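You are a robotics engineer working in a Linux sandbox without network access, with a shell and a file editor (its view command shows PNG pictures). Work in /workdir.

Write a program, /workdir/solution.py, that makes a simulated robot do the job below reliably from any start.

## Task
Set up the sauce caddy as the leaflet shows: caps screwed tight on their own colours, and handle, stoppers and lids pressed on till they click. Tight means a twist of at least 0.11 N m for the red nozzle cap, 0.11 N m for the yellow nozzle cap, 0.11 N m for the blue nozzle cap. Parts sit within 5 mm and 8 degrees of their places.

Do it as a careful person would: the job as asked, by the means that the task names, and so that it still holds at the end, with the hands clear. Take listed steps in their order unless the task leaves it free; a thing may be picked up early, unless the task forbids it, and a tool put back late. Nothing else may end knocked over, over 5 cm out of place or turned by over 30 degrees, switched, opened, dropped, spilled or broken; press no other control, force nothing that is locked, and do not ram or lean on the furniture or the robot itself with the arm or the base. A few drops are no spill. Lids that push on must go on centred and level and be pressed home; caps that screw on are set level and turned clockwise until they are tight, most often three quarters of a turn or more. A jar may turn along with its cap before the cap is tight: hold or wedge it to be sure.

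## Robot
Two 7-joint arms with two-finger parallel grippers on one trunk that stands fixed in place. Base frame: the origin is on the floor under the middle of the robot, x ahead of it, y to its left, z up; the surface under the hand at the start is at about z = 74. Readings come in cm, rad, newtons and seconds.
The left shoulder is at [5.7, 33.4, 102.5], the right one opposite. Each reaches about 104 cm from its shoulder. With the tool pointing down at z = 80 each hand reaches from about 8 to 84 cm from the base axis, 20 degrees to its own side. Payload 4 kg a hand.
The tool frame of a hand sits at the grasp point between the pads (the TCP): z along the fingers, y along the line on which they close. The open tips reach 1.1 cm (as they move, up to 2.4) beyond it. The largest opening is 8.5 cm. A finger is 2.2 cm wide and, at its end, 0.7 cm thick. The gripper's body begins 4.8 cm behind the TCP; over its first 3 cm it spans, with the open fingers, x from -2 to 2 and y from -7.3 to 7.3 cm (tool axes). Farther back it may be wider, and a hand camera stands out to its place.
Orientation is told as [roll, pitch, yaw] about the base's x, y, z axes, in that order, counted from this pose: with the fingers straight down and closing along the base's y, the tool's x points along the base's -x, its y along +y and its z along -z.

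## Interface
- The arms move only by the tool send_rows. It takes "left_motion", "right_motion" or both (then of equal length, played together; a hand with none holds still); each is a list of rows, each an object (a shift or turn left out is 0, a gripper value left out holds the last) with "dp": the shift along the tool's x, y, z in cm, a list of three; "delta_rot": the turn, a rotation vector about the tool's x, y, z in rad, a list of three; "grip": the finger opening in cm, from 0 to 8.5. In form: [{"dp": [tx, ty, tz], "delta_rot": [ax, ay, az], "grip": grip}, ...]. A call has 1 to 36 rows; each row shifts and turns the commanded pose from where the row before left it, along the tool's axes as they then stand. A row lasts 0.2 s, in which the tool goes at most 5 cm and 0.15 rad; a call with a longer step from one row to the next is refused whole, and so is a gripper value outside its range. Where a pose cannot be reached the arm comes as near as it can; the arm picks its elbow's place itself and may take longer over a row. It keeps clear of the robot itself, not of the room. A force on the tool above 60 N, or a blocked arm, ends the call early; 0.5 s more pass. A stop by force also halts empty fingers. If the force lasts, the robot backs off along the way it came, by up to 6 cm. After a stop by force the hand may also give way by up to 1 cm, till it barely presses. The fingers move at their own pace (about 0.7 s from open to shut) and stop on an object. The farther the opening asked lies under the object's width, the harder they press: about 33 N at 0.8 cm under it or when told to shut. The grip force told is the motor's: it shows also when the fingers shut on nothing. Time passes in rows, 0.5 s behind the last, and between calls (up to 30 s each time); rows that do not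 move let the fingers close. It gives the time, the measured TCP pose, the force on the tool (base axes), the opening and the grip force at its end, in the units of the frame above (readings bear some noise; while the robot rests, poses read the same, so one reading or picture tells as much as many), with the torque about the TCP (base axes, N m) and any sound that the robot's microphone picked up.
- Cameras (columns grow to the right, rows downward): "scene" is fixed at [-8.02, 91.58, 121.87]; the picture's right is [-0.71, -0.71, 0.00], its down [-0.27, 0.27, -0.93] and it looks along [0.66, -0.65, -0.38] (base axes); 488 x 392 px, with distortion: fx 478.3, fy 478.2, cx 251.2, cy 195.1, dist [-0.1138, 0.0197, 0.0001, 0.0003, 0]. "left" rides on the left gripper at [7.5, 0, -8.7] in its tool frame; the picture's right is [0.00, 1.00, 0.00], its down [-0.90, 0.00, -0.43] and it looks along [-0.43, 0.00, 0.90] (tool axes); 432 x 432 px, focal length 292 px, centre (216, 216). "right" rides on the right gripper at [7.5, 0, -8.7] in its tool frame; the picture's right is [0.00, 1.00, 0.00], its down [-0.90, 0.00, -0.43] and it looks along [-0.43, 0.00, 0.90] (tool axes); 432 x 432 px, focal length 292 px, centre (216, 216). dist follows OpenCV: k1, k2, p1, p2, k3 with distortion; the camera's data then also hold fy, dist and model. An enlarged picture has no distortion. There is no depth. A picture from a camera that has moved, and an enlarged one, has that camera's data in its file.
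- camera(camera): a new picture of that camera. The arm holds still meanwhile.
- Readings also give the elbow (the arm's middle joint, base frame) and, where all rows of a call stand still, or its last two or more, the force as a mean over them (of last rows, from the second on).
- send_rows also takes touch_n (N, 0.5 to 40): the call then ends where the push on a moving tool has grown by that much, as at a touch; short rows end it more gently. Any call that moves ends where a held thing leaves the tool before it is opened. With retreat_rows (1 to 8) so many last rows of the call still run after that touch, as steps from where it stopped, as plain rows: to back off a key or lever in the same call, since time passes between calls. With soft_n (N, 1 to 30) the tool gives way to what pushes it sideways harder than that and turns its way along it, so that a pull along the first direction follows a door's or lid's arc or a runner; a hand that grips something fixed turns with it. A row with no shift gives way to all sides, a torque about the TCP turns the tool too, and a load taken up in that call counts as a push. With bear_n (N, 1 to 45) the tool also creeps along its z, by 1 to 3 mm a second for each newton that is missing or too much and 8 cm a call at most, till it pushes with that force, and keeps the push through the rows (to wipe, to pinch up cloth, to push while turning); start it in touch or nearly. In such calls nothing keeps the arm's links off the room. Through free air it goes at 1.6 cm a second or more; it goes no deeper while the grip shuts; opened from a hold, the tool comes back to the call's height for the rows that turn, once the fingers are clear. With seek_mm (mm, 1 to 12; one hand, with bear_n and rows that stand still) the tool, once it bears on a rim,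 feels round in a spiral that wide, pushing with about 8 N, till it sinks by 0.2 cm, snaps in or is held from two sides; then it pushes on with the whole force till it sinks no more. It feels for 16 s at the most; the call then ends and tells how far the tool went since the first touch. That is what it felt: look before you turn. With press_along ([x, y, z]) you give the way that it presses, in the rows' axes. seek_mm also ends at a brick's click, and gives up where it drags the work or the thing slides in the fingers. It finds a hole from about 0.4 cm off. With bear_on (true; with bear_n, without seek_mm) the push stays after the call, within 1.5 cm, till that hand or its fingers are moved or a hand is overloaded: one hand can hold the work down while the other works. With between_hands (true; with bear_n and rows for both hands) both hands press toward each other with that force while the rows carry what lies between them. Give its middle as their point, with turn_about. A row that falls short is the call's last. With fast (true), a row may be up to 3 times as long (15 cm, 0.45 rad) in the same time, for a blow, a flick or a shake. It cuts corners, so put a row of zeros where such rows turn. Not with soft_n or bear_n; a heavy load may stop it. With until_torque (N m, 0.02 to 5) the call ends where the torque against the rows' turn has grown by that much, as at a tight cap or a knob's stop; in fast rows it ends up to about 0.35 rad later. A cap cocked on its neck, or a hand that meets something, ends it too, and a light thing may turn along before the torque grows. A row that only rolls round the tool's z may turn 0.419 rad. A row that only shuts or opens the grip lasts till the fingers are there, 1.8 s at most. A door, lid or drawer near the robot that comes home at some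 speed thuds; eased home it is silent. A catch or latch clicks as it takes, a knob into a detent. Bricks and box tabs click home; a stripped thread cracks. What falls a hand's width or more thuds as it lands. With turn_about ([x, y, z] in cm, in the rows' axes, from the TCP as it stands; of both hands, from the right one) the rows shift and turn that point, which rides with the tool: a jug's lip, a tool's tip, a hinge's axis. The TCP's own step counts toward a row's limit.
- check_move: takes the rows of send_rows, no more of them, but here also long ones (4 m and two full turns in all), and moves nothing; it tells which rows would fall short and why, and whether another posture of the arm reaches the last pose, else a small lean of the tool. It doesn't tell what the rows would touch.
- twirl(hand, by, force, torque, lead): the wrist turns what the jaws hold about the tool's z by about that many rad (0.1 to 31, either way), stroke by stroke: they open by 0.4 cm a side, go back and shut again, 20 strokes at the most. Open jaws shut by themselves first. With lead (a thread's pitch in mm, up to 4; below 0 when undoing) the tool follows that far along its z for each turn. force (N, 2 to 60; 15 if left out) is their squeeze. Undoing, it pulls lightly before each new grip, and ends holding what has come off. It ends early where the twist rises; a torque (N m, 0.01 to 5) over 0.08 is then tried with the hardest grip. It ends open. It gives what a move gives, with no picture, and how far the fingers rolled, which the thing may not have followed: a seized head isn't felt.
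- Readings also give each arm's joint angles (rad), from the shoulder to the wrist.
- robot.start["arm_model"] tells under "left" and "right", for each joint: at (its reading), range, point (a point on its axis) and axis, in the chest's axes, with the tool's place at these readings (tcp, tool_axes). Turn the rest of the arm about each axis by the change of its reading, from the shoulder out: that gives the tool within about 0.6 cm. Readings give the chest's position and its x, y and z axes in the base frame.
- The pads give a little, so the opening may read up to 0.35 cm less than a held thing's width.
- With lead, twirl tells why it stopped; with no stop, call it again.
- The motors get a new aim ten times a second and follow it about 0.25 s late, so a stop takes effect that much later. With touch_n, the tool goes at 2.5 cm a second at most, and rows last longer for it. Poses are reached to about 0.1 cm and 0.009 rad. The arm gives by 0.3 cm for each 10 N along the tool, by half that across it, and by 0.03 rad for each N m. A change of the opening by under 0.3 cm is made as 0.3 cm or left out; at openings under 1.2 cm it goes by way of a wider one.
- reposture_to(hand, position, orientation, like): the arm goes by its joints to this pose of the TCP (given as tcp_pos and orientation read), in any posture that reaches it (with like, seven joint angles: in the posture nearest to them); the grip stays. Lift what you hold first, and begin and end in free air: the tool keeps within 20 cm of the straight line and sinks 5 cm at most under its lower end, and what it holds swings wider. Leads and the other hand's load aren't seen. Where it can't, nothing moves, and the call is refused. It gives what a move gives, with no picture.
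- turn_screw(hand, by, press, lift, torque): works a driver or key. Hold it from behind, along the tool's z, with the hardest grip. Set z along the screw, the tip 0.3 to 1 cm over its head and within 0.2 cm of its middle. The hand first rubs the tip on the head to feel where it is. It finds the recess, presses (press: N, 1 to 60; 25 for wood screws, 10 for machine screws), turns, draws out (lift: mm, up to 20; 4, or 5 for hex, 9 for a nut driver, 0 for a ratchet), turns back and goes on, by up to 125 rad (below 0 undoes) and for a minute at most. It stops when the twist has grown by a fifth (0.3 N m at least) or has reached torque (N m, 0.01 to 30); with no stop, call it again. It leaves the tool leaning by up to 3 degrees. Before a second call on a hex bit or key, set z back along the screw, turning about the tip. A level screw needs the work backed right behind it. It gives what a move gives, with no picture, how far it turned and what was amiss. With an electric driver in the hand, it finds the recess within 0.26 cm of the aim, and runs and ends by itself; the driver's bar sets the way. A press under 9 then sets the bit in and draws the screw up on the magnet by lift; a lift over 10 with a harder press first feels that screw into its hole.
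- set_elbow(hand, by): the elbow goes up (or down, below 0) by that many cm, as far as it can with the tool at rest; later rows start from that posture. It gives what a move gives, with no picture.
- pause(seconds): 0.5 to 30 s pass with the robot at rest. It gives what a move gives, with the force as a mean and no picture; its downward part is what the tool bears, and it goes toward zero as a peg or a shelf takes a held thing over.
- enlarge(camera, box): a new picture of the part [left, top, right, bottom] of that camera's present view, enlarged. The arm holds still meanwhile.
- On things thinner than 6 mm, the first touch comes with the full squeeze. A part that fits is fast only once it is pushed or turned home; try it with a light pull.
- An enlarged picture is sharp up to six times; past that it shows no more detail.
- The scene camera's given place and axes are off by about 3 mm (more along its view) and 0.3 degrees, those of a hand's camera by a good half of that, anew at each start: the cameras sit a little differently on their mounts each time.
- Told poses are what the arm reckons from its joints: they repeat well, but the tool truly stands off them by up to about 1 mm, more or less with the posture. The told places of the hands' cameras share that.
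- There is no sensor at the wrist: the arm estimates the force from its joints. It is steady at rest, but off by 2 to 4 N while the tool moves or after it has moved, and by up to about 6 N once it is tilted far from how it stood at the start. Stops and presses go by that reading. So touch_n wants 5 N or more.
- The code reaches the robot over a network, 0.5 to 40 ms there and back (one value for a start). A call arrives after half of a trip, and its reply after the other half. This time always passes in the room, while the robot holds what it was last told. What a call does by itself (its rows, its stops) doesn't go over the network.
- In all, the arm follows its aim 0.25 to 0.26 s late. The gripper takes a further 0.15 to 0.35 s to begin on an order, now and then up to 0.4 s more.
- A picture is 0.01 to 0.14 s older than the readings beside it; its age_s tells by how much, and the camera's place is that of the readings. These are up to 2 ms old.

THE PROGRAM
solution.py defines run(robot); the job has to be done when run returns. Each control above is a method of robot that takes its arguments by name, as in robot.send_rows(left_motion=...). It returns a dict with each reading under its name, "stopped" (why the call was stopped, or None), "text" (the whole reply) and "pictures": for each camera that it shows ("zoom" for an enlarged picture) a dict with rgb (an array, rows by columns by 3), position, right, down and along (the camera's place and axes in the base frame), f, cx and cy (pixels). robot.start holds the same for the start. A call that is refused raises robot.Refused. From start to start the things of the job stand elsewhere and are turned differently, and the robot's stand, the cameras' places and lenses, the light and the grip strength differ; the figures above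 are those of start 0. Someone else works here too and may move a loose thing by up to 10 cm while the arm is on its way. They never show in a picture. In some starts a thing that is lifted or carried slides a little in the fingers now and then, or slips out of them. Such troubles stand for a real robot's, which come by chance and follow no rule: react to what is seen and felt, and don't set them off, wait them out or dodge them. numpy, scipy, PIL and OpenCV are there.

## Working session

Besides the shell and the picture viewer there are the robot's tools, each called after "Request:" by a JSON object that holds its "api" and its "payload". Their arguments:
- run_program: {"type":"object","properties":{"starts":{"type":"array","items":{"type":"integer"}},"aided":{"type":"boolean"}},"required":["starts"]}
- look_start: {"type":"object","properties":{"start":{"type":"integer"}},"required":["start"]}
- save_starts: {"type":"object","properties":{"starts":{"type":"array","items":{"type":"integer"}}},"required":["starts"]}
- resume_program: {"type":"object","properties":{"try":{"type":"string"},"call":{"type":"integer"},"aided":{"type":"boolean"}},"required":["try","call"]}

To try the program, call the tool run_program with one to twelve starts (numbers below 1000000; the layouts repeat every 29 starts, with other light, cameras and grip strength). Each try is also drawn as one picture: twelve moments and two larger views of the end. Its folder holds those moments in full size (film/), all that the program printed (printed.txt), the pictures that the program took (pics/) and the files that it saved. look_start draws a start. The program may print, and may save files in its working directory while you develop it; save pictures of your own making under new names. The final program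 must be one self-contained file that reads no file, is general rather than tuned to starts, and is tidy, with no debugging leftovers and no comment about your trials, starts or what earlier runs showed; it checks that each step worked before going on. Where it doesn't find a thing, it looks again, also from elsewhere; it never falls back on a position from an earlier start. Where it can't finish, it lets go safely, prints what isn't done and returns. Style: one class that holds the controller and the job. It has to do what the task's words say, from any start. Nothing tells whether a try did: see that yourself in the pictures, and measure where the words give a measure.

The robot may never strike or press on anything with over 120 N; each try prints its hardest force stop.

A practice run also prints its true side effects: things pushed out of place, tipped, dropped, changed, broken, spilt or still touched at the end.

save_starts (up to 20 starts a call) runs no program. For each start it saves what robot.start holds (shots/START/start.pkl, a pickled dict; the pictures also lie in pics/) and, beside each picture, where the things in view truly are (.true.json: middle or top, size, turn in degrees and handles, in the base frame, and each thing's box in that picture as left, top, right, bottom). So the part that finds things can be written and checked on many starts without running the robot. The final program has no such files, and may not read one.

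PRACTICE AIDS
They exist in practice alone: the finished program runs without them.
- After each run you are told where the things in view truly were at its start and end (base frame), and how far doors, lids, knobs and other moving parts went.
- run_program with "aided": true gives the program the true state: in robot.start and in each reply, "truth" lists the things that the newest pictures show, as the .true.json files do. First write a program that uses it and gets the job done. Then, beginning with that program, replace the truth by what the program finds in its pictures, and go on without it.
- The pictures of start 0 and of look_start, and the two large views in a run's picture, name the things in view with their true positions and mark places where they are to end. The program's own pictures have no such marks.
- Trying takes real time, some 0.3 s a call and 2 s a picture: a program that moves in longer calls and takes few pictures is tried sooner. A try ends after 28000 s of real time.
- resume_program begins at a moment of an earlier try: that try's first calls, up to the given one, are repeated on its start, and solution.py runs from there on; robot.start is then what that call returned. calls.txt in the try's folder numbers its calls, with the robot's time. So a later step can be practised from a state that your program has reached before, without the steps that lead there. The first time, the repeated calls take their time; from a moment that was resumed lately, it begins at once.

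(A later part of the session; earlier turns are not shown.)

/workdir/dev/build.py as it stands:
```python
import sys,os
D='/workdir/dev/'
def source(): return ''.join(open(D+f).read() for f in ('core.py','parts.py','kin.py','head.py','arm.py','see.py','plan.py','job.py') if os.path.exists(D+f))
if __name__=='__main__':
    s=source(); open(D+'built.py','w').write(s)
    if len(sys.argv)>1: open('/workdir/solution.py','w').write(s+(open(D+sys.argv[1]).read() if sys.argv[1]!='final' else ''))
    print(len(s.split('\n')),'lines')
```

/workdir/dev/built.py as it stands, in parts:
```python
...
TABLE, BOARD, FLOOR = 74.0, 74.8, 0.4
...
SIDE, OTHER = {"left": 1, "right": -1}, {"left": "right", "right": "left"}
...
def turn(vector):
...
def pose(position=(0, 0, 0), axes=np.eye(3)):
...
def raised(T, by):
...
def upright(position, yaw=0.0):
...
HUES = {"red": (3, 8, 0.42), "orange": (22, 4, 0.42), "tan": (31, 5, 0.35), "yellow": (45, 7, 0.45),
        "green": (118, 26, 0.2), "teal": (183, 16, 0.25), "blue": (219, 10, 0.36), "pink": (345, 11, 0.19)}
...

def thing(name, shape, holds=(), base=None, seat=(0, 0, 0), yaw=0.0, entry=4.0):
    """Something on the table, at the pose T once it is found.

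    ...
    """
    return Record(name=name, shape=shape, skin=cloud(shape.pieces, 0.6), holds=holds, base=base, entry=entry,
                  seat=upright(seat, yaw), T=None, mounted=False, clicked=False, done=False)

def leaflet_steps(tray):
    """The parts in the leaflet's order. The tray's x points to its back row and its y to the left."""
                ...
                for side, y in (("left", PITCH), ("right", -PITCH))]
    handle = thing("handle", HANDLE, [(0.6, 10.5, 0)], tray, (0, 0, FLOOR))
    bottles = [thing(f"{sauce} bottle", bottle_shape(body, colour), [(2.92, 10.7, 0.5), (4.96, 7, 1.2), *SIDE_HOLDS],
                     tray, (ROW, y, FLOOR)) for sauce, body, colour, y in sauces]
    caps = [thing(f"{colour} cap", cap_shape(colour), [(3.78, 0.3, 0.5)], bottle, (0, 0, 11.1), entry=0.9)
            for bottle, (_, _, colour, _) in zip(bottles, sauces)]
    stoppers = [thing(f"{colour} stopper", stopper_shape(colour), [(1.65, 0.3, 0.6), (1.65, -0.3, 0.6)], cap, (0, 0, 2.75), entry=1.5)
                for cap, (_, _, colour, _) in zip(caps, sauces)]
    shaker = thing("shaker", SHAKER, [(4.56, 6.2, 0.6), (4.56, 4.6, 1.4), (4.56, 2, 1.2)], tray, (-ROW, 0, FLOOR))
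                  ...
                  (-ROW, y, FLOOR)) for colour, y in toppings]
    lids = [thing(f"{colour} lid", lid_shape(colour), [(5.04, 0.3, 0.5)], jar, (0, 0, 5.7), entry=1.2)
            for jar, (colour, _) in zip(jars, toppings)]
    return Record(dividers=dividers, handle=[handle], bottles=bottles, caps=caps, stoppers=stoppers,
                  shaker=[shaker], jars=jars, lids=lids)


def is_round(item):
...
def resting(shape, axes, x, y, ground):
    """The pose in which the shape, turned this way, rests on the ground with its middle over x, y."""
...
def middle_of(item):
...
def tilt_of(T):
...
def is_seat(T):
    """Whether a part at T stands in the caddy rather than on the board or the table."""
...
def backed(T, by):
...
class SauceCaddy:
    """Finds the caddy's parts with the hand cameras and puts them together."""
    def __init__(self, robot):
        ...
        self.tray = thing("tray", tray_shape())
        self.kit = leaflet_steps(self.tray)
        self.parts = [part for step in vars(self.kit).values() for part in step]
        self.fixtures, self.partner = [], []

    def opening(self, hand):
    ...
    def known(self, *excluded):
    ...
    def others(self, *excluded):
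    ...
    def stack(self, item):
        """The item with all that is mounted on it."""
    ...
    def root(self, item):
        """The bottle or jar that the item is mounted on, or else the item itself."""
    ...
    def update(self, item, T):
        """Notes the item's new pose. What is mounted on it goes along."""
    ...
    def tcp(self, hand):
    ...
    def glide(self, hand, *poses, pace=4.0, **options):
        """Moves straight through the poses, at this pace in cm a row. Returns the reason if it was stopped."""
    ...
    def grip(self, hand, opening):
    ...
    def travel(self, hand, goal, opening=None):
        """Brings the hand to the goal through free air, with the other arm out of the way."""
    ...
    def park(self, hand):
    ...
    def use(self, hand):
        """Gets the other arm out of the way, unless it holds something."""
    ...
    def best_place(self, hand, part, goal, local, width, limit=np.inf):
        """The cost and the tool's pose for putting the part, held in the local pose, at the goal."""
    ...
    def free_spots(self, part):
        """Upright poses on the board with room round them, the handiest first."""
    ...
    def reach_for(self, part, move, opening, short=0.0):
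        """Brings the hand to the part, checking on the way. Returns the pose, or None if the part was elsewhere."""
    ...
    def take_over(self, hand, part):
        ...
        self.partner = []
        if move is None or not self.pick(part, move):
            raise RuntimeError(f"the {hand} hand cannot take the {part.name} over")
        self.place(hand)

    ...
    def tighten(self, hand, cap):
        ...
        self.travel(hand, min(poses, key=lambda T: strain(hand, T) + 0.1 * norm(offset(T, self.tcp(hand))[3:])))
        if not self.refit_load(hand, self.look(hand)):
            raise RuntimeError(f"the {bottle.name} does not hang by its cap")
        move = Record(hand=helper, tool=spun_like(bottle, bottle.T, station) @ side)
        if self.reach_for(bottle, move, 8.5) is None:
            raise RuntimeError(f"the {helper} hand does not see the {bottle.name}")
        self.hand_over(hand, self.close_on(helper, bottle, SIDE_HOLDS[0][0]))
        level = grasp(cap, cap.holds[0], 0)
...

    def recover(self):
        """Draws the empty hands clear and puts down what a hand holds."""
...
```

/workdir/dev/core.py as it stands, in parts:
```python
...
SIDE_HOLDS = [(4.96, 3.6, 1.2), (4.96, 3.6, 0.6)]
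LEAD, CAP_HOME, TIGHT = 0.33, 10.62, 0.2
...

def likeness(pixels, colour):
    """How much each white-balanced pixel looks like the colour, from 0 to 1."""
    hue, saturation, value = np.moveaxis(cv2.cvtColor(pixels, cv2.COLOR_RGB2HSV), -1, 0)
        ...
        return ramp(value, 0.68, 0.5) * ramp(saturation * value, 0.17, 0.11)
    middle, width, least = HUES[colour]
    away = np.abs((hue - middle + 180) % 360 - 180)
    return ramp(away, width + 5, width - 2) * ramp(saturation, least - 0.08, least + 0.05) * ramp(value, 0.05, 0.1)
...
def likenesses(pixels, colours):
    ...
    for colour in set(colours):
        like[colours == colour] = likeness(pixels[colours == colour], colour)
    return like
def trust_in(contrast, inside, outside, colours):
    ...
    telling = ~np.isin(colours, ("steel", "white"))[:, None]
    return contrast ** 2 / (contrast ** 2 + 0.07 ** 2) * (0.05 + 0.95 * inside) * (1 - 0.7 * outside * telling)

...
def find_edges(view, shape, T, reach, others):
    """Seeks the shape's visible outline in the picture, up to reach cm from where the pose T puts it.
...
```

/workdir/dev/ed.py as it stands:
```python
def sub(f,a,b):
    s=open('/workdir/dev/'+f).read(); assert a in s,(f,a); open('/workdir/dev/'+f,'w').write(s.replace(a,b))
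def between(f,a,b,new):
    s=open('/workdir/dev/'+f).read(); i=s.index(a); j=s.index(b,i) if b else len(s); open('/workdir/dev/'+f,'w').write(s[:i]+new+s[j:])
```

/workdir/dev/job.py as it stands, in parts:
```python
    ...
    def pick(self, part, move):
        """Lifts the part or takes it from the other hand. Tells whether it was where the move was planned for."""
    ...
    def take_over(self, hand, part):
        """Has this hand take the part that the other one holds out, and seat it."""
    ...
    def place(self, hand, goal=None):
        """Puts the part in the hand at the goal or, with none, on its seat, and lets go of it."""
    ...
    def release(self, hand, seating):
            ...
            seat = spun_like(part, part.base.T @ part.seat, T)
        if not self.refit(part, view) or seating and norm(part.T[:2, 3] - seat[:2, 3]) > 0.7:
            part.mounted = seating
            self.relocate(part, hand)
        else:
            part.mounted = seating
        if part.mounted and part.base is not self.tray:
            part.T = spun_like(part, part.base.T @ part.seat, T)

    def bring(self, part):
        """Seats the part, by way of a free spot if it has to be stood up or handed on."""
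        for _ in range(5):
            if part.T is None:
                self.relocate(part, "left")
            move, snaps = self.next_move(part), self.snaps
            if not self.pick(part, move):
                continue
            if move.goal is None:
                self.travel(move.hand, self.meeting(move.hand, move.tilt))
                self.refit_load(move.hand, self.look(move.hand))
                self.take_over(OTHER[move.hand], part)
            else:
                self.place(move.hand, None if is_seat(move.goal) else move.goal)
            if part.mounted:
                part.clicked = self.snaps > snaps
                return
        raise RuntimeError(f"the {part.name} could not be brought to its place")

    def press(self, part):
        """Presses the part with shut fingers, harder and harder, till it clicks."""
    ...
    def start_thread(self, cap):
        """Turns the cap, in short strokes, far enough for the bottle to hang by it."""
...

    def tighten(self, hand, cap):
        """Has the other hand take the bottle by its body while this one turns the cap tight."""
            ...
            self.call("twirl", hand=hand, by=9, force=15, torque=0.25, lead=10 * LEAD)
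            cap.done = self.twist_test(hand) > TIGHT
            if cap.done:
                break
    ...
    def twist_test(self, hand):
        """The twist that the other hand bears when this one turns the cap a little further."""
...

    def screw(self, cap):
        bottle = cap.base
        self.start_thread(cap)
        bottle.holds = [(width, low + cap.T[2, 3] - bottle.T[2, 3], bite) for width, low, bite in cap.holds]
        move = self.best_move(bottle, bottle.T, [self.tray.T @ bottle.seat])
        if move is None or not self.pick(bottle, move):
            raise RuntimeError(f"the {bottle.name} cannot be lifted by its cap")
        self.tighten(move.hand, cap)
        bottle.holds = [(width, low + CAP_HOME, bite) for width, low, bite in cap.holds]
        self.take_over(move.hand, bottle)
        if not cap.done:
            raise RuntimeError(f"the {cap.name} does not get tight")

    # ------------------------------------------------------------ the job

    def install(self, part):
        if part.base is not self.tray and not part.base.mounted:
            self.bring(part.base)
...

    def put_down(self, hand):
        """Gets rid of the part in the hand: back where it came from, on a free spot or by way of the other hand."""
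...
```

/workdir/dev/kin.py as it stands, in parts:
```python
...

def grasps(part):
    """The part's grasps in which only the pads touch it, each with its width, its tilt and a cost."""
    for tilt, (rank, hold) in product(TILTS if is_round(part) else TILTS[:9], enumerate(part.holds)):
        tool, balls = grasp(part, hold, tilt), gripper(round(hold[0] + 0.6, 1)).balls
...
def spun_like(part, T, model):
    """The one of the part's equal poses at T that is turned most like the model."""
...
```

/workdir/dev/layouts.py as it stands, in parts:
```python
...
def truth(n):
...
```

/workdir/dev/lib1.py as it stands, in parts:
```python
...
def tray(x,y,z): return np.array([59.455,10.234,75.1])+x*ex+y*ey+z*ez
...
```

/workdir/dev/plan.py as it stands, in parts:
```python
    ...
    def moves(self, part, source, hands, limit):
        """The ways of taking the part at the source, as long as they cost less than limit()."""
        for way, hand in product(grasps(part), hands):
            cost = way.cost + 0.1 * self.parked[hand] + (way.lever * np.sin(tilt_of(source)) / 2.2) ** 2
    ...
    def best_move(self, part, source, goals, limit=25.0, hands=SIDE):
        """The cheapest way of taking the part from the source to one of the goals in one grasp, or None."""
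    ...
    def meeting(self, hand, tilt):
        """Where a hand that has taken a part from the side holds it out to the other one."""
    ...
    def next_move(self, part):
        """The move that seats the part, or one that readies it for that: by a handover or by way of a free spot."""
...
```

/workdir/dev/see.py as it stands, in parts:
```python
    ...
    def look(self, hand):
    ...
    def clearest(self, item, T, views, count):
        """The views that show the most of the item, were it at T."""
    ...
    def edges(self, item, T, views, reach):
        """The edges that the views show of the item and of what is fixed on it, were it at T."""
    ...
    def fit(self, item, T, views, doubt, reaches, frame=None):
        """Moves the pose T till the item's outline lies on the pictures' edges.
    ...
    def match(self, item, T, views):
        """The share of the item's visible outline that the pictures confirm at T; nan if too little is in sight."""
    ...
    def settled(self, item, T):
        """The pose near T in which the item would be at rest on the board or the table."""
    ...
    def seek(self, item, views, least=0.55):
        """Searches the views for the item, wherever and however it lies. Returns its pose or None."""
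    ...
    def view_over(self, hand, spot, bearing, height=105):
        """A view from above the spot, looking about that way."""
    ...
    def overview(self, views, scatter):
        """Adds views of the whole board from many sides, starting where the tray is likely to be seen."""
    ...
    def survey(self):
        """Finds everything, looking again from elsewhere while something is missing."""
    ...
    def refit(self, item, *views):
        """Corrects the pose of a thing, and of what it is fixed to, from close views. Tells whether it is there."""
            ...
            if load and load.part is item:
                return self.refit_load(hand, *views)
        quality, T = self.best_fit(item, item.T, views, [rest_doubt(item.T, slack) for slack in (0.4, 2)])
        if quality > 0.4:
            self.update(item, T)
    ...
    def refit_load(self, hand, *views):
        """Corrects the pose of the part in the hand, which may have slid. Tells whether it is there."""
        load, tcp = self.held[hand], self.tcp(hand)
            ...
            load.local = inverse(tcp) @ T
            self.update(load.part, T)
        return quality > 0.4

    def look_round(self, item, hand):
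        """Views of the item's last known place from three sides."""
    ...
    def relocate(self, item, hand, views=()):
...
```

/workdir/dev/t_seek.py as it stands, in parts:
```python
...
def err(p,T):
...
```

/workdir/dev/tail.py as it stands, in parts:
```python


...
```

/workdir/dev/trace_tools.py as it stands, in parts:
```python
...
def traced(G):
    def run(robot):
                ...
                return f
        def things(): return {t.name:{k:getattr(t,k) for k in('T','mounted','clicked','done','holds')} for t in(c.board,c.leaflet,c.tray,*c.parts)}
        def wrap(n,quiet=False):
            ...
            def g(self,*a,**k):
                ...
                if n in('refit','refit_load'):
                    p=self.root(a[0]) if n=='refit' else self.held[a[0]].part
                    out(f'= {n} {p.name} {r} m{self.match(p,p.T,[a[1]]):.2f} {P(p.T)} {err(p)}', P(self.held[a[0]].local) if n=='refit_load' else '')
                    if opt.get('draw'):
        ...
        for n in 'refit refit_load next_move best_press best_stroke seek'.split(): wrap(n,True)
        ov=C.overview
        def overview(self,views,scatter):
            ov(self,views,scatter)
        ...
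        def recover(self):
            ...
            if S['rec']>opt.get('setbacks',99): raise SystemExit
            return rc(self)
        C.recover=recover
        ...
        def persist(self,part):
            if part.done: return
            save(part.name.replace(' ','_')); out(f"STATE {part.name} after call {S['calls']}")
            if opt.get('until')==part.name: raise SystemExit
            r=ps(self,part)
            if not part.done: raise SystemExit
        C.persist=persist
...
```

```bash
cd /workdir/dev && export OMP_NUM_THREADS=1 && cat t_survey.py t_seek.py; cat > /tmp/tt.py <<'E'
import sys,warnings; sys.path.insert(0,'/workdir/dev'); warnings.simplefilter('ignore')
from t_tune import *
R=load(['../runs/015_start2','../runs/015_start4'])
s,f=map(float,sys.argv[1:3])
H=dict(built.HUES)
for k,(a,b,c) in H.items(): built.HUES[k]=(a,b,c*s)
def trust_in(contrast, inside, outside, colours):
    telling = ~np.isin(colours, ("steel", "white"))[:, None]
    return contrast ** 2 / (contrast ** 2 + 0.07 ** 2) * (f + (1-f) * inside) * (1 - 0.7 * outside * telling)
built.trust_in=trust_in
print(s,f); evaluate(R,True)
E
(python3 /tmp/tt.py 0.6 0.2 > /tmp/a.txt &  python3 /tmp/tt.py 0.7 0.15 > /tmp/b.txt; wait); cat /tmp/a.txt /tmp/b.txt | sed 's/np.float64//g; s/np\.//g'
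```

```text
"""replays the survey's picture work on a run's saved views: t_survey.py RUNDIR..."""
import sys,pickle,time,re; sys.path.insert(0,'/workdir/dev')
from built import *
from t_seek import err,truth
import dv
def loadrun(d):
    n=int(re.search(r'start(\d+)',d)[1]); st=pickle.load(open(f'/workdir/shots/{n%29}/start.pkl','rb')); c=SauceCaddy(Record(start=st))
    views=[Record(hand=h,told=T,T=T,f=292.,centre=np.array([215.5,215.5]),size=(432,432),hands=[(gripper(8.5),T@inverse(MOUNT))],image=im.astype(np.float32)/100,rgb=(im*1.7).clip(0,255).astype(np.uint8)) for h,T,im in pickle.load(open(d+'/views.pkl','rb'))]
    return c,views,n
class Again(Exception): pass
def replay(c,views):
    first=iter(views); c.look=lambda h:next(first)
    def overview(vs,scatter):
        if scatter: raise Again
        vs.extend(views[2:])
    c.overview=overview
    try: c.survey()
    except Again: print('WOULD LOOK AGAIN')
if __name__=='__main__':
  for d in sys.argv[1:]:
    c,views,n=loadrun(d); t=time.time(); replay(c,views); T=truth(n%29); b=offset(c.board.T,dv.station(n%29)@pose((-7,26.5,74)))
    q=lambda p:np.nan if p.T is None else c.match(p,p.T,c.clearest(p,p.T,views,6))
    print(n,'%.0fs'%(time.time()-t),'tray',c.tray.T[:2,3].round(2),round(q(c.tray),2),'board',b[[0,1,5]].round(2),'leaflet',apply(inverse(dv.station(n%29)),c.leaflet.T[:3,3]).round(1))
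    print(' | '.join(f"{p.name} q{q(p):.2f} {err(p,T)}" for p in c.parts))
    dv.grid([dv.draw(v,c.others(),1) for v in views[2:]],4).save(f'/tmp/s{n}.png')
import sys,pickle,time; sys.path.insert(0,'/workdir/dev')
from built import *
from layouts import truth
import dv
NAMES={'peanut bottle':'peanut sauce bottle','chilli bottle':'chilli sauce bottle','soy bottle':'sweet soy sauce bottle','handle':'black carrying handle','shaker':'steel pepper shaker','green jar':'green topping jar','pink jar':'pink topping jar','green lid':'green jar lid'}
for c in('red','yellow','blue'): NAMES[c+' cap']=c+' nozzle cap'; NAMES[c+' stopper']=c+' tip stopper'
def err(p,T):
    if p.T is None: return 'NONE'
    ts=[t for k,t in T.items() if k==NAMES.get(p.name) or ('divider' in p.name and 'divider' in k)]
    if not ts: return '-'
    t=min(ts,key=lambda t:norm(middle_of(p)-t['centre'])); d=middle_of(p)-t['centre']
    return f"{d[0]:.2f},{d[1]:.2f},{d[2]:.2f} t{np.degrees(tilt_of(p.T)):.0f}/{t['tilt']}"
def load(n,run='013'):
    o=pickle.load(open(f'/workdir/runs/{run}_start{n}/survey.pkl','rb')); st=pickle.load(open(f'/workdir/shots/{n}/start.pkl','rb'))
    it=iter(o); c=SauceCaddy(Record(start=st,camera=lambda camera:next(it)[1])); views=[c.look(h) for h,_ in o]
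    for v,(h,r) in zip(views,o): v.rgb=r['pictures'][h]['rgb']
    return c,views
def report(c,n):
    T=truth(n); b=offset(c.board.T,dv.station(n)@pose((-7,26.5,74)))
    print(n,'tray',round(c.tray.quality,2),'board',b[[0,1,5]].round(2),'leaflet',round(c.leaflet.quality,2),apply(inverse(dv.station(n)),c.leaflet.T[:3,3]).round(1))
    print(' | '.join(f"{p.name} q{p.quality:.2f} {err(p,T)}" for p in c.parts))
if __name__=='__main__':
  for n in map(int,sys.argv[1:]):
    c,views=load(n); t=time.time(); c.tray.T=c.seek(c.tray,views,.4); c.calibrate(views); c.find_board(views); c.find_leaflet(views); t1=time.time()
    c.find_parts(views,.55); t2=time.time(); c.calibrate(views); t3=time.time()
    for p in c.parts:
        if p.T is not None: p.quality=c.match(p,p.T,c.clearest(p,p.T,views,6))
    c.find_parts(views,.4); report(c,n); print('t',np.diff([t,t1,t2,t3,time.time()]).round(),*[(v*[1,1,1,57,57,57]).round(2) for v in c.mount_error.values()])
    dv.grid([dv.draw(v,c.others(),1) for v in [views[i] for i in (1,5,12)]],3).save(f'/tmp/s{n}.png')
0.6 0.2
same 328 rms 0.096 | wrong 3 stopperS:2 tray:1 | lost 0 
[('15_start4', 554, 'tray', True_, (0.31)), ('15_start4', 577, 'stopperS', True_, (0.3)), ('15_start4', 648, 'stopperS', True_, (0.33))]
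slid 328 rms 0.113 | wrong 22 bottleH:6 bottleS:2 divider:1 handleH:3 jarS:2 shakerH:1 shakerS:2 stopperS:1 tray:4 | lost 10 bottleS:5 jarS:2 stopperS:2 tray:1
gone 224 rms nan | wrong 13 bottleS:1 divider:1 dividerS:1 jarS:3 lidS:1 tray:6 | lost 211 
0.7 0.15
same 328 rms 0.096 | wrong 4 handleS:1 stopperS:2 tray:1 | lost 1 jarS:1
[('15_start2', 767, 'jarS', False_, (0.11)), ('15_start4', 127, 'handleS', True_, (0.33)), ('15_start4', 554, 'tray', True_, (0.31)), ('15_start4', 577, 'stopperS', True_, (0.3)), ('15_start4', 648, 'stopperS', True_, (0.33))]
slid 328 rms 0.113 | wrong 17 bottleH:4 bottleS:1 divider:1 handleH:3 shakerH:1 shakerS:2 stopperS:1 tray:4 | lost 15 bottleH:2 bottleS:6 jarS:4 stopperH:1 stopperS:2
gone 224 rms nan | wrong 13 bottleS:1 divider:1 dividerS:2 jarS:2 lidS:1 tray:6 | lost 211 
```

```bash
cd /workdir/dev && export OMP_NUM_THREADS=1 && cat > t_all.py <<'E'
"""survey replay on all recorded view sets; prints only what is off"""
import sys,warnings,glob; sys.path.insert(0,'/workdir/dev'); warnings.simplefilter('ignore')
from t_survey import *
import t_seek
for d in sys.argv[1:]:
    n=int(re.search(r'start(\d+)',d)[1])
    c,views=t_seek.load(n) if '013_' in d else loadrun(d)[:2]
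    t=time.time(); replay(c,views); T=truth(n%29); out=[]; qs=[]
    for p in c.parts:
        q=np.nan if p.T is None else c.match(p,p.T,c.clearest(p,p.T,views,6)); e=err(p,T); qs.append(q)
        v=[float(x) for x in re.findall(r'-?\d+\.?\d*',e)]
        if e=='NONE' or not q>0.62 or v and (max(map(abs,v[:3]))>.25 or abs(min(v[3],180-v[3])-min(v[4],180-v[4]))>6): out.append(f'{p.name} q{q:.2f} {e}')
    print(d[-11:],'%.0fs'%(time.time()-t),'meanq %.2f'%np.nanmean(qs),'leaf %.2f'%c.leaflet.quality,' | '.join(out))
E
python3 build.py; (python3 t_all.py ../runs/013_start{1,3,7,14} > /tmp/a.txt & python3 t_all.py ../runs/013_start{15,18} ../runs/015_start{2,4} > /tmp/b.txt; wait); cat /tmp/a.txt /tmp/b.txt
python3 - <<'E'
from ed import *
sub('core.py','def likeness(pixels, colour):\n    """How much each white-balanced pixel looks like the colour, from 0 to 1."""','def likeness(pixels, colour, depth=1.0):\n    """How much each white-balanced pixel looks like the colour, from 0 to 1. A lower depth lets paler shades pass."""')
sub('core.py','''    middle, width, least = HUES[colour]
''','''    middle, width, least = HUES[colour] * np.array([1, 1, depth])
''')
sub('core.py','likeness(pixels[colours == colour], colour)','likeness(pixels[colours == colour], colour, 0.6)')
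sub('core.py','(0.05 + 0.95 * inside)','(0.2 + 0.8 * inside)')
E
python3 build.py; (python3 t_all.py ../runs/013_start{1,3,7,14} > /tmp/a.txt & python3 t_all.py ../runs/013_start{15,18} ../runs/015_start{2,4} > /tmp/b.txt; wait); cat /tmp/a.txt /tmp/b.txt
```

```text
1606 lines
/013_start1 17s meanq 0.85 leaf 0.54 
/013_start3 18s meanq 0.89 leaf 0.54 
WOULD LOOK AGAIN
/013_start7 23s meanq 0.88 leaf 0.63 handle qnan NONE | peanut bottle qnan NONE
013_start14 16s meanq 0.87 leaf 0.58 left divider q0.80 -0.26,0.02,0.00 t0/0
013_start15 23s meanq 0.81 leaf 0.41 pink jar q0.60 -0.06,-0.14,0.00 t0/0
013_start18 19s meanq 0.85 leaf 0.63 shaker q0.86 -0.02,0.33,-0.02 t90/90
/015_start2 15s meanq 0.85 leaf 0.53 
/015_start4 17s meanq 0.83 leaf 0.52 
1606 lines
/013_start1 17s meanq 0.88 leaf 0.74 
/013_start3 14s meanq 0.90 leaf 0.79 
WOULD LOOK AGAIN
/013_start7 22s meanq 0.90 leaf 0.53 handle qnan NONE | peanut bottle qnan NONE
013_start14 11s meanq 0.90 leaf 0.78 left divider q0.83 -0.26,0.01,0.00 t0/0
013_start15 19s meanq 0.84 leaf 0.73 
013_start18 16s meanq 0.89 leaf 0.80 shaker q0.86 -0.01,0.33,-0.02 t90/90
/015_start2 13s meanq 0.88 leaf 0.76 
/015_start4 15s meanq 0.87 leaf 0.74 
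```

```bash
cd /workdir/dev && python3 - <<'E'
from ed import *
s=open('job.py').read()
i=s.index('    def put_down(self, hand):')
s=s[:i]+'''    def put_down(self, hand, last_resort):
        """Gets rid of the part in the hand: back where it came from, on a free spot or by way of the other hand."""
        load = self.held[hand]
        part, spots = load.part, self.free_spots(load.part)[:4]
        lying = [resting(part.shape, turn(Y * np.pi / 2), *spot[:2, 3], BOARD) for spot in spots]
        lying += [T @ pose(axes=turn(X * k * np.pi / 4)) for T in lying for k in range(1, 8)]
        for goal in [load.source, *spots] + [self.settled(part, T) for T in lying] * last_resort:
            if self.best_place(hand, part, goal, load.local, load.width)[1] is not None:
                return self.place(hand, None if is_seat(goal) else goal)
        self.take_over(OTHER[hand], part)

    def recover(self, last_resort=False):
        """Draws the empty hands clear and puts down what a hand holds."""
        for hand in SIDE:
            if not self.held[hand] and not self.parked[hand] and self.tcp(hand)[2, 3] < 100:
                self.grip(hand, self.opening(hand) + 0.6)
                self.glide(hand, backed(self.tcp(hand), 6), pace=1.5)
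        for hand in SIDE:
            if self.held[hand]:
                self.use(hand)
                self.put_down(hand, last_resort)

    def attempt(self, action, *arguments):
        """Tells whether the action went through."""
        try:
            action(*arguments)
            return True
        except (RuntimeError, self.robot.Refused) as trouble:
            print(f"Setback: {trouble}.")
            return False

    def persist(self, part):
        for count in range(5):
            self.whim = 0.5 * count
            if self.attempt(self.install, part, count > 0):
                return
            if not any(self.attempt(self.recover, last_resort) for last_resort in (False, False, True)):
                raise RuntimeError("the hands cannot be freed")

    def inspect(self):
        """Looks the caddy over for parts that have come off again."""
        views = self.look_round(self.tray, "left" if self.tray.T[1, 3] > 0 else "right")
        self.refit(self.tray, *views)
        for part in self.parts:
            if part.done and self.match(part, part.T, views) < 0.4:
                T = self.seek(part, views, 0.65)
                if T is not None:
                    self.update(part, T)
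                    part.mounted = part.clicked = part.done = False

    def assemble(self):
        self.survey()
        for _ in range(2):
            for part in self.parts:
                if not part.done and (part.base is self.tray or part.base.done):
                    self.persist(part)
            self.attempt(self.inspect)
            if all(part.done for part in self.parts):
                break

    def withdraw(self, hand):
        """Sets down what the hand still holds, by touch alone, and takes the hand away."""
        if self.held[hand]:
            spot = self.free_spots(self.held[hand].part)[0]
            self.travel(hand, pose((*spot[:2, 3], 100), self.tcp(hand)[:3, :3]))
            self.glide(hand, raised(self.tcp(hand), -25), pace=1, touch_n=8)
            self.held[hand] = None
            self.grip(hand, self.opening(hand) + 1.5)
        self.park(hand)

    def run(self):
        self.attempt(self.assemble)
        for hand in SIDE:
            self.attempt(self.withdraw, hand)
        undone = [part.name for part in self.parts if not part.done]
        print(f"Not done: {', '.join(undone)}." if undone else "The caddy is set up.")


def run(robot):
    SauceCaddy(robot).run()
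'''
open('job.py','w').write(s)
sub('job.py','''    def install(self, part):
        if part.base''','''    def install(self, part, afresh):
        if afresh or part.T is None:
            self.relocate(part)
        if part.base''')
sub('job.py','''            if part.T is None:
                self.relocate(part, "left")
''','')
E
grep -n "relocate" *.py | grep -v "built\|good"
```

```text
job.py:10:            self.relocate(part, hand)
job.py:72:                self.relocate(self.tray, hand)
job.py:125:            self.relocate(part, hand)
job.py:240:            self.relocate(part)
rep.py:15:        if s.startswith(('!','> relocate','> recover','> reposture','> put_down')) or 'CHECK' in s and 'CHECK' not in prev or 'seek_mm' in s or 'left the tool' in s or 'thud' in s or 'crack' in s or 'pace' in s: why=1
see.py:287:    def relocate(self, item, hand, views=()):
see.py:292:            self.relocate(self.tray, hand, views)
trace_tools.py:72:        for n in 'survey relocate pick place release bring press start_thread tighten twist_test screw recover persist reposture take_over inspect put_down'.split():
```

```bash
cd /workdir/dev && python3 - <<'E'
from ed import *
s=open('see.py').read()
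i=s.index('    def look_round(self, item, hand):')
s=s[:i]+'''    def look_round(self, item):
        """Views of the item's last known place from three sides."""
        busy = [hand for hand in SIDE if self.held[hand]]
        hand = busy[0] if busy else "left" if item.T[1, 3] > 0 else "right"
        return [self.view_over(hand, middle_of(item) - turn(Z * bearing) @ X * 4, bearing, 105 + 5 * len(busy))
                for bearing in SIDE[hand] * np.array([0.4, 1.6, 2.8])]

    def identify(self, item, views):
        """Notes where the views show the item: loose somewhere or on its seat. Tells whether they show it."""
        T = self.seek(item, views, 0.65 if item.mounted else 0.55)
        if item.base is not None and item.base.T is not None:
            seat = item.T if item.mounted else item.base.T @ item.seat
            if T is None or tilt_of(T) < 0.1 and norm(T[:3, 3] - seat[:3, 3]) < 1.2:
                near = self.fit(item, seat, views, (0.2, 0.2, 0.2, 0.01, 0.01, 0.01), (0.4, 0.3, 0.2))
                if T is not None or self.match(item, near, views) > (0.4 if item.mounted else 0.65):
                    self.update(item, seat)
                    item.mounted = True
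                    return True
        if T is not None:
            self.update(item, T)
            item.mounted = item.clicked = item.done = False
        return T is not None

    def relocate(self, item, widely=False):
        """Finds a thing again that may not be where it was, first round that place and then all over the board."""
        views = [] if item.T is None else self.look_round(item)
        for scatter in (None, 0, 1)[widely or not views:]:
            if scatter is not None:
                if any(self.held.values()):
                    break
                self.overview(views, scatter)
            near = self.clearest(self.tray, self.tray.T, views, 6)
            found = near and self.refit(self.tray, *near) and self.match(self.tray, self.tray.T, near) > 0.6
            found = found or self.identify(self.tray, views)
            if found if item is self.tray else self.identify(item, views):
                return
        raise RuntimeError(f"the {item.name} is nowhere to be seen")
'''
open('see.py','w').write(s)
sub('job.py','''            self.relocate(part, hand)
            return None''','''            self.relocate(part)
            return None''')
sub('job.py','self.relocate(self.tray, hand)','self.relocate(self.tray)')
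sub('job.py','''        if not self.refit(part, view) or seating and norm(part.T[:2, 3] - seat[:2, 3]) > 0.7:
            part.mounted = seating
            self.relocate(part, hand)
        else:
            part.mounted = seating
        if part.mounted and part.base is not self.tray:
            part.T = spun_like(part, part.base.T @ part.seat, T)
''','''        stayed = self.refit(part, view) and not (seating and norm(part.T[:2, 3] - seat[:2, 3]) > 0.7)
        if seating and (part.base is not self.tray or not is_round(part) or not stayed):
            self.update(part, seat)
        part.mounted = seating
        if not stayed:
            self.relocate(part)
''')
between('job.py','    def bring(self, part):','    def press(self, part):','''    def bring(self, part):
        """Seats the part, by way of a free spot if it has to be stood up or handed on."""
        for _ in range(5):
            if part.mounted:
                break
            move, snaps = self.next_move(part), self.snaps
            if not self.pick(part, move):
                continue
            if move.goal is None:
                self.travel(move.hand, self.meeting(move.hand, move.tilt))
                self.refit_load(move.hand, self.look(move.hand))
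                self.take_over(OTHER[move.hand], part)
            else:
                self.place(move.hand, None if is_seat(move.goal) else move.goal)
            part.clicked = part.mounted and self.snaps > snaps
        if not part.mounted:
            raise RuntimeError(f"the {part.name} could not be brought to its place")

''')
between('job.py','    def screw(self, cap):','    # ------------------------------------------------------------ the job','''    def screw(self, cap):
        bottle = cap.base
        self.start_thread(cap)
        move = self.best_move(bottle, bottle.T, [self.tray.T @ bottle.seat])
        if move is None or not self.pick(bottle, move):
            raise RuntimeError(f"the {bottle.name} cannot be lifted by its cap")
        self.check_hanging(move.hand, cap)
        self.tighten(move.hand, cap)
        self.take_over(move.hand, bottle)
        if not cap.clicked:
            raise RuntimeError(f"the {cap.name} does not get tight")

''')
sub('job.py','''            cap.done = self.twist_test(hand) > TIGHT
            if cap.done:''','''            cap.clicked = self.twist_test(hand) > TIGHT
            if cap.clicked:''')
sub('job.py','''    def tighten(self, hand, cap):''','''    def check_hanging(self, hand, cap):
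        """Makes sure that the bottle has come up with the cap that the hand has lifted."""
        load, bottle, view = self.held[hand], cap.base, self.look(hand)
        found = [find_edges(view, bottle.shape, T, 0.3, self.others(bottle)) for T in (bottle.T, load.source)]
        hanging, standing = (edges.say @ edges.confirmed / (edges.say.sum() + 2) for edges in found)
        if standing > hanging + 0.2:
            local = inverse(self.tcp(hand)) @ cap.T
            bottle.T, bottle.mounted, cap.mounted = load.source, True, False
            self.held[hand] = Record(part=cap, width=load.width, source=bottle.T @ cap.seat, grasped=local, local=local)
            raise RuntimeError(f"the {cap.name} has not caught its thread")

    def tighten(self, hand, cap):''')
between('job.py','    def install(self, part, afresh):','    def put_down','''    def install(self, part, setbacks):
        """Brings the part to its seat and fastens it. After a setback it first sees where things are."""
        for each in (part.base, part):
            if each is part or each is not self.tray and not each.mounted:
                if setbacks or each.T is None:
                    self.relocate(each, setbacks > 1)
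                self.bring(each)
        if not part.clicked:
            if any(part is cap for cap in self.kit.caps):
                self.screw(part)
            elif any(part is other for other in self.kit.handle + self.kit.stoppers + self.kit.lids):
                self.press(part)
        part.done = part.base.done = True

''')
sub('job.py','self.attempt(self.install, part, count > 0)','self.attempt(self.install, part, count)')
between('job.py','    def inspect(self):','    def assemble','''    def inspect(self):
        """Looks the caddy over for parts that have come off again."""
        views = self.look_round(self.tray)
        self.refit(self.tray, *views)
        for part in self.parts:
            if part.done and self.match(part, part.T, views) < 0.4:
                self.identify(part, views)

''')
sub('arm.py','''                    self.held[hand] = None
''','''                    self.held[hand] = None
                    self.update(load.part, self.settled(load.part, load.part.T))
''')
sub('kin.py','def grasps(part):','def grasps(part, holds):')
sub('kin.py','enumerate(part.holds)','enumerate(holds)')
sub('plan.py','''        for way, hand in product(grasps(part), hands):''','''        holds = part.holds
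        for cap in self.stack(part)[1:2]:
            holds = [(width, low + norm(cap.T[:3, 3] - part.T[:3, 3]), bite) for width, low, bite in cap.holds] + SIDE_HOLDS
        for way, hand in product(grasps(part, holds), hands):''')
E
sed -i 's/clicked/fast/g' core.py see.py job.py plan.py; grep -n "fast" core.py see.py job.py | head -30; cat ed.py
```

```text
see.py:302:            item.mounted = item.fast = item.done = False
job.py:144:            part.fast = part.mounted and self.snaps > snaps
job.py:163:        part.fast = self.snaps > snaps
job.py:164:        if not part.fast:
job.py:215:            cap.fast = self.twist_test(hand) > TIGHT
job.py:216:            if cap.fast:
job.py:243:        if not cap.fast:
job.py:249:        """Brings the part to its seat and fastens it. After a setback it first sees where things are."""
job.py:255:        if not part.fast:
def sub(f,a,b):
    s=open('/workdir/dev/'+f).read(); assert a in s,(f,a); open('/workdir/dev/'+f,'w').write(s.replace(a,b))
def between(f,a,b,new):
    s=open('/workdir/dev/'+f).read(); i=s.index(a); j=s.index(b,i) if b else len(s); open('/workdir/dev/'+f,'w').write(s[:i]+new+s[j:])
```

```bash
cd /workdir/dev && python3 - <<'E'
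from ed import *
sub('parts.py','''def thing(name, shape, holds=(), base=None, seat=(0, 0, 0), yaw=0.0, entry=4.0):''','''def thing(name, shape, holds=(), base=None, seat=(0, 0, 0), yaw=0.0, entry=4.0, fastening=None):''')
sub('parts.py','''seat=upright(seat, yaw), T=None, mounted=False, clicked=False, done=False)''','''seat=upright(seat, yaw), fastening=fastening, T=None, mounted=False, fast=False)''')
sub('parts.py','tray, (0, 0, FLOOR))\n    bottles','tray, (0, 0, FLOOR), fastening="press")\n    bottles')
sub('parts.py','(0, 0, 11.1), entry=0.9)','(0, 0, 11.1), entry=0.9,\n                  fastening="screw")')
sub('parts.py','''cap, (0, 0, 2.75), entry=1.5)
                for cap''','''cap, (0, 0, 2.75),
                      entry=1.5, fastening="press") for cap''')
sub('parts.py','''(0, 0, 5.7), entry=1.2)
            for jar''','''(0, 0, 5.7), entry=1.2,
                  fastening="press") for jar''')
sub('parts.py','''fastening="screw")
            for bottle''','''fastening="screw") for bottle''')
sub('parts.py','''    return Record(dividers=dividers, handle=[handle], bottles=bottles, caps=caps, stoppers=stoppers,
                  shaker=[shaker], jars=jars, lids=lids)
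''','''    return [*dividers, handle, *bottles, *caps, *stoppers, shaker, *jars, *lids]


def is_done(part):
    return part.mounted and (part.fast or not part.fastening)
''')
sub('head.py','''        self.kit = leaflet_steps(self.tray)
        self.parts = [part for step in vars(self.kit).values() for part in step]
''','''        self.parts = leaflet_steps(self.tray)
''')
sub('see.py','item.mounted = item.fast = item.done = False','item.mounted = item.fast = False')
between('job.py','        if not part.fast:\n            if any(part is cap','    def put_down','''        if not is_done(part):
            getattr(self, part.fastening)(part)

''')
sub('job.py','if part.done and self.match','if is_done(part) and self.match')
sub('job.py','if not part.done and (part.base is self.tray or part.base.done):','if not is_done(part) and (part.base is self.tray or is_done(part.base)):')
sub('job.py','all(part.done for part in self.parts)','all(map(is_done, self.parts))')
sub('job.py','for part in self.parts if not part.done]','for part in self.parts if not is_done(part)]')
sub('job.py','''        if not self.refit_load(hand, self.look(hand)):
            raise RuntimeError(f"the {bottle.name} does not hang by its cap")
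        move = Record(hand=helper, tool=spun_like(bottle, bottle.T, station) @ side)
        if self.reach_for(bottle, move, 8.5) is None:
            raise RuntimeError(f"the {helper} hand does not see the {bottle.name}")
''','''        self.refit_load(hand, self.look(hand))
        self.reach_for(bottle, Record(hand=helper, tool=spun_like(bottle, bottle.T, station) @ side), 8.5)
''')
sub('see.py','''                return self.refit_load(hand, *views)
''','''                self.refit_load(hand, *views)
                return True
''')
sub('see.py','''which may have slid. Tells whether it is there."""''','''which may have slid."""''')
sub('see.py','''            self.update(load.part, T)
        return quality > 0.4
''','''            self.update(load.part, T)
''')
sub('job.py','''        if move is None or not self.pick(part, move):
            raise RuntimeError(f"the {hand} hand cannot take the {part.name} over")
        self.place''','''        if move is None:
            raise RuntimeError(f"the {hand} hand cannot take the {part.name} over")
        self.pick(part, move)
        self.place''')
# trace tools
s=open('trace_tools.py').read()
s=s.replace("('T','mounted','clicked','done','holds')","('T','mounted','fast','holds')")
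s=s.replace("            if part.done: return\n","").replace("if not part.done: raise SystemExit","if not G['is_done'](part): raise SystemExit")
s=s.replace("def recover(self):","def recover(self,*a):").replace("return rc(self)","return rc(self,*a)")
s=s.replace("take_over inspect put_down'","take_over inspect put_down identify check_hanging withdraw'")
s=s.replace("out(f'= {n} {p.name} {r} m","out(f'= {n} {p.name} {r is None or r} m")
s=s.replace("p=self.root(a[0]) if n=='refit'","a=(a[0],a[1]); p=self.root(a[0]) if n=='refit'")
s=s.replace("self.match(p,p.T,[a[1]])","self.match(p,p.T,list(a0[1:]))").replace("t=time.time()\n                if not quiet","t=time.time(); a0=a\n                if not quiet")
s=s.replace("        ov=C.overview\n","""        ins=C.inspect; lr=C.look_round
        def look_round(self,item):
            S['round']=lr(self,item); S['nr']=S.get('nr',0)+1
            pickle.dump(dict(item=item.name,things=things(),truth=S['truth'],views=[dict(hand=v.hand,told=v.told,T=v.T,f=v.f,centre=v.centre,size=v.size,image=(v.image*100).round().astype(np.uint8),hands=[(None,T) for _,T in v.hands]) for v in S['round']]),open(f"round{S['calls']:04d}.pkl",'wb'))
            return list(S['round'])
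        def inspect(self):
            ins(self); out('INSPECT',*[f"{p.name}:{self.match(p,p.T,S['round']):.2f}" for p in self.known(self.leaflet)])
        C.inspect=inspect; C.look_round=look_round
        ov=C.overview
""")
open('trace_tools.py','w').write(s)
s=open('job.py').read()
E
python3 build.py tail.py; python3 -m pyflakes built.py 2>&1 | head; sed -n 1,60p parts.py; echo '{"draw":1,"setbacks":4}' > opt.json
```

```text
1666 lines
python3.13: No module named pyflakes


# ---------------------------------------------------------------- the job's things

def thing(name, shape, holds=(), base=None, seat=(0, 0, 0), yaw=0.0, entry=4.0, fastening=None):
    """Something on the table, at the pose T once it is found.

    Each hold is a width, the lowest height of the pads and how far tilted fingers may pass the middle.
    The seat is the thing's place on its base, and the entry is how deep it goes in there.
    """
    return Record(name=name, shape=shape, skin=cloud(shape.pieces, 0.6), holds=holds, base=base, entry=entry,
                  seat=upright(seat, yaw), fastening=fastening, T=None, mounted=False, fast=False)


def leaflet_steps(tray):
    """The parts in the leaflet's order. The tray's x points to its back row and its y to the left."""
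    sauces = [("peanut", "tan", "yellow", 0), ("chilli", "red", "red", PITCH), ("soy", "brown", "blue", -PITCH)]
    toppings = [("green", PITCH), ("pink", -PITCH)]
    dividers = [thing(f"{side} divider", DIVIDER, [(0.4, 2.1, 0)], tray, (0, y / 2, FLOOR), np.pi / 2)
                for side, y in (("left", PITCH), ("right", -PITCH))]
    handle = thing("handle", HANDLE, [(0.6, 10.5, 0)], tray, (0, 0, FLOOR), fastening="press")
    bottles = [thing(f"{sauce} bottle", bottle_shape(body, colour), [(2.92, 10.7, 0.5), (4.96, 7, 1.2), *SIDE_HOLDS],
                     tray, (ROW, y, FLOOR)) for sauce, body, colour, y in sauces]
    caps = [thing(f"{colour} cap", cap_shape(colour), [(3.78, 0.3, 0.5)], bottle, (0, 0, 11.1), entry=0.9,
                  fastening="screw") for bottle, (_, _, colour, _) in zip(bottles, sauces)]
    stoppers = [thing(f"{colour} stopper", stopper_shape(colour), [(1.65, 0.3, 0.6), (1.65, -0.3, 0.6)], cap, (0, 0, 2.75),
                      entry=1.5, fastening="press") for cap, (_, _, colour, _) in zip(caps, sauces)]
    shaker = thing("shaker", SHAKER, [(4.56, 6.2, 0.6), (4.56, 4.6, 1.4), (4.56, 2, 1.2)], tray, (-ROW, 0, FLOOR))
    jars = [thing(f"{colour} jar", jar_shape(colour), [(4.88, 4.3, 1.0), (4.36, 5.7, 0.5), (4.88, 3, 1.2), (4.88, 1, 1.2)], tray,
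                  (-ROW, y, FLOOR)) for colour, y in toppings]
    lids = [thing(f"{colour} lid", lid_shape(colour), [(5.04, 0.3, 0.5)], jar, (0, 0, 5.7), entry=1.2,
                  fastening="press") for jar, (colour, _) in zip(jars, toppings)]
    return [*dividers, handle, *bottles, *caps, *stoppers, shaker, *jars, *lids]


def is_done(part):
    return part.mounted and (part.fast or not part.fastening)


def is_round(item):
    return item.shape.profile is not None


def is_dull(item):
    return item.shape.colours[0] in ("steel", "black", "brown")


def resting(shape, axes, x, y, ground):
    """The pose in which the shape, turned this way, rests on the ground with its middle over x, y."""
    middle = axes @ shape.middle
    return pose((x - middle[0], y - middle[1], ground - (shape.corners @ axes[2]).min()), axes)


def middle_of(item):
    return apply(item.T, item.shape.middle)


def top_of(item):
    """A few points on the item's upper end."""
    points = item.skin[item.skin[:, 2] > item.skin[:, 2].max() - 2.5]
```

```bash
cd /workdir/dev && cat > lint.py <<'E'
import ast,builtins,sys,symtable,re
src=open('/workdir/dev/built.py').read(); tree=ast.parse(src); top=symtable.symtable(src,'b','exec')
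G={s.get_name() for s in top.get_symbols() if s.is_assigned() or s.is_imported() or s.is_namespace()}|set(dir(builtins)); used=set()
def walk(t):
    for s in t.get_symbols():
        if s.is_global() and s.is_referenced():
            used.add(s.get_name())
            if s.get_name() not in G: print('undefined',s.get_name(),'in',t.get_name())
        if t.get_type()=='function' and s.is_local() and not s.is_referenced() and s.get_name() not in('_','self') and not re.search(r'\b%s\b.*\b%s\b'%(s.get_name(),s.get_name()),ast.get_source_segment(src,next(n for n in ast.walk(tree) if isinstance(n,(ast.FunctionDef,ast.Lambda,ast.GeneratorExp)) and n.lineno==t.get_lineno())) or '',re.S): print('unused local',s.get_name(),'in',t.get_name())
    for c in t.get_children(): walk(c)
walk(top)
print('unused globals',[g for g in G-used-set(dir(builtins))-{'run'}])
cls=next(n for n in tree.body if isinstance(n,ast.ClassDef)); M={n.name:n for n in cls.body if isinstance(n,ast.FunctionDef)}
A={n.attr for n in ast.walk(cls) if isinstance(n,ast.Attribute) and isinstance(n.value,ast.Name) and n.value.id=='self' and isinstance(n.ctx,ast.Store)}
U=set()
for n in ast.walk(cls):
    if isinstance(n,ast.Attribute) and isinstance(n.value,ast.Name) and n.value.id=='self':
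        U.add(n.attr)
        if n.attr not in M and n.attr not in A: print('no attr',n.attr,n.lineno)
F={n.name:n for n in tree.body if isinstance(n,ast.FunctionDef)}
for n in ast.walk(tree):
    if isinstance(n,ast.Call) and not any(isinstance(a,ast.Starred) for a in n.args):
        f=M.get(n.func.attr) if isinstance(n.func,ast.Attribute) and getattr(n.func.value,'id',0)=='self' else F.get(getattr(n.func,'id',0))
        if f:
            k=len(f.args.args)-(f.name in M and f is M[f.name]); g=len(n.args)+len(n.keywords)
            if len(n.args)>k and not f.args.vararg or g<k-len(f.args.defaults): print('arity',f.name,n.lineno)
print('unused methods',set(M)-U-{'run','__init__','screw','press'}); print('long lines',sum(len(l)>120 for l in src.split('\n')),max(map(len,src.split('\n'))))
E
python3 lint.py
```

```text
unused local .0 in genexpr
unused local .0 in genexpr
unused local .0 in genexpr
unused local .0 in genexpr
unused local .0 in genexpr
unused local .0 in genexpr
unused local .0 in genexpr
unused local .0 in genexpr
unused local .0 in genexpr
unused local .0 in genexpr
unused local .0 in genexpr
unused local .0 in genexpr
unused local .0 in genexpr
unused local .0 in genexpr
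unused local .0 in genexpr
unused local .0 in genexpr
unused local .0 in genexpr
unused local .0 in genexpr
unused local .0 in genexpr
unused local .0 in genexpr
unused local .0 in genexpr
unused local .0 in genexpr
unused local .0 in genexpr
unused globals []
unused methods set()
long lines 17 131
```

```bash
cd /workdir/dev && sed -i "s/not in('_','self')/not in('_','self','.0')/" lint.py && python3 build.py tail.py
```

```text
1666 lines
```

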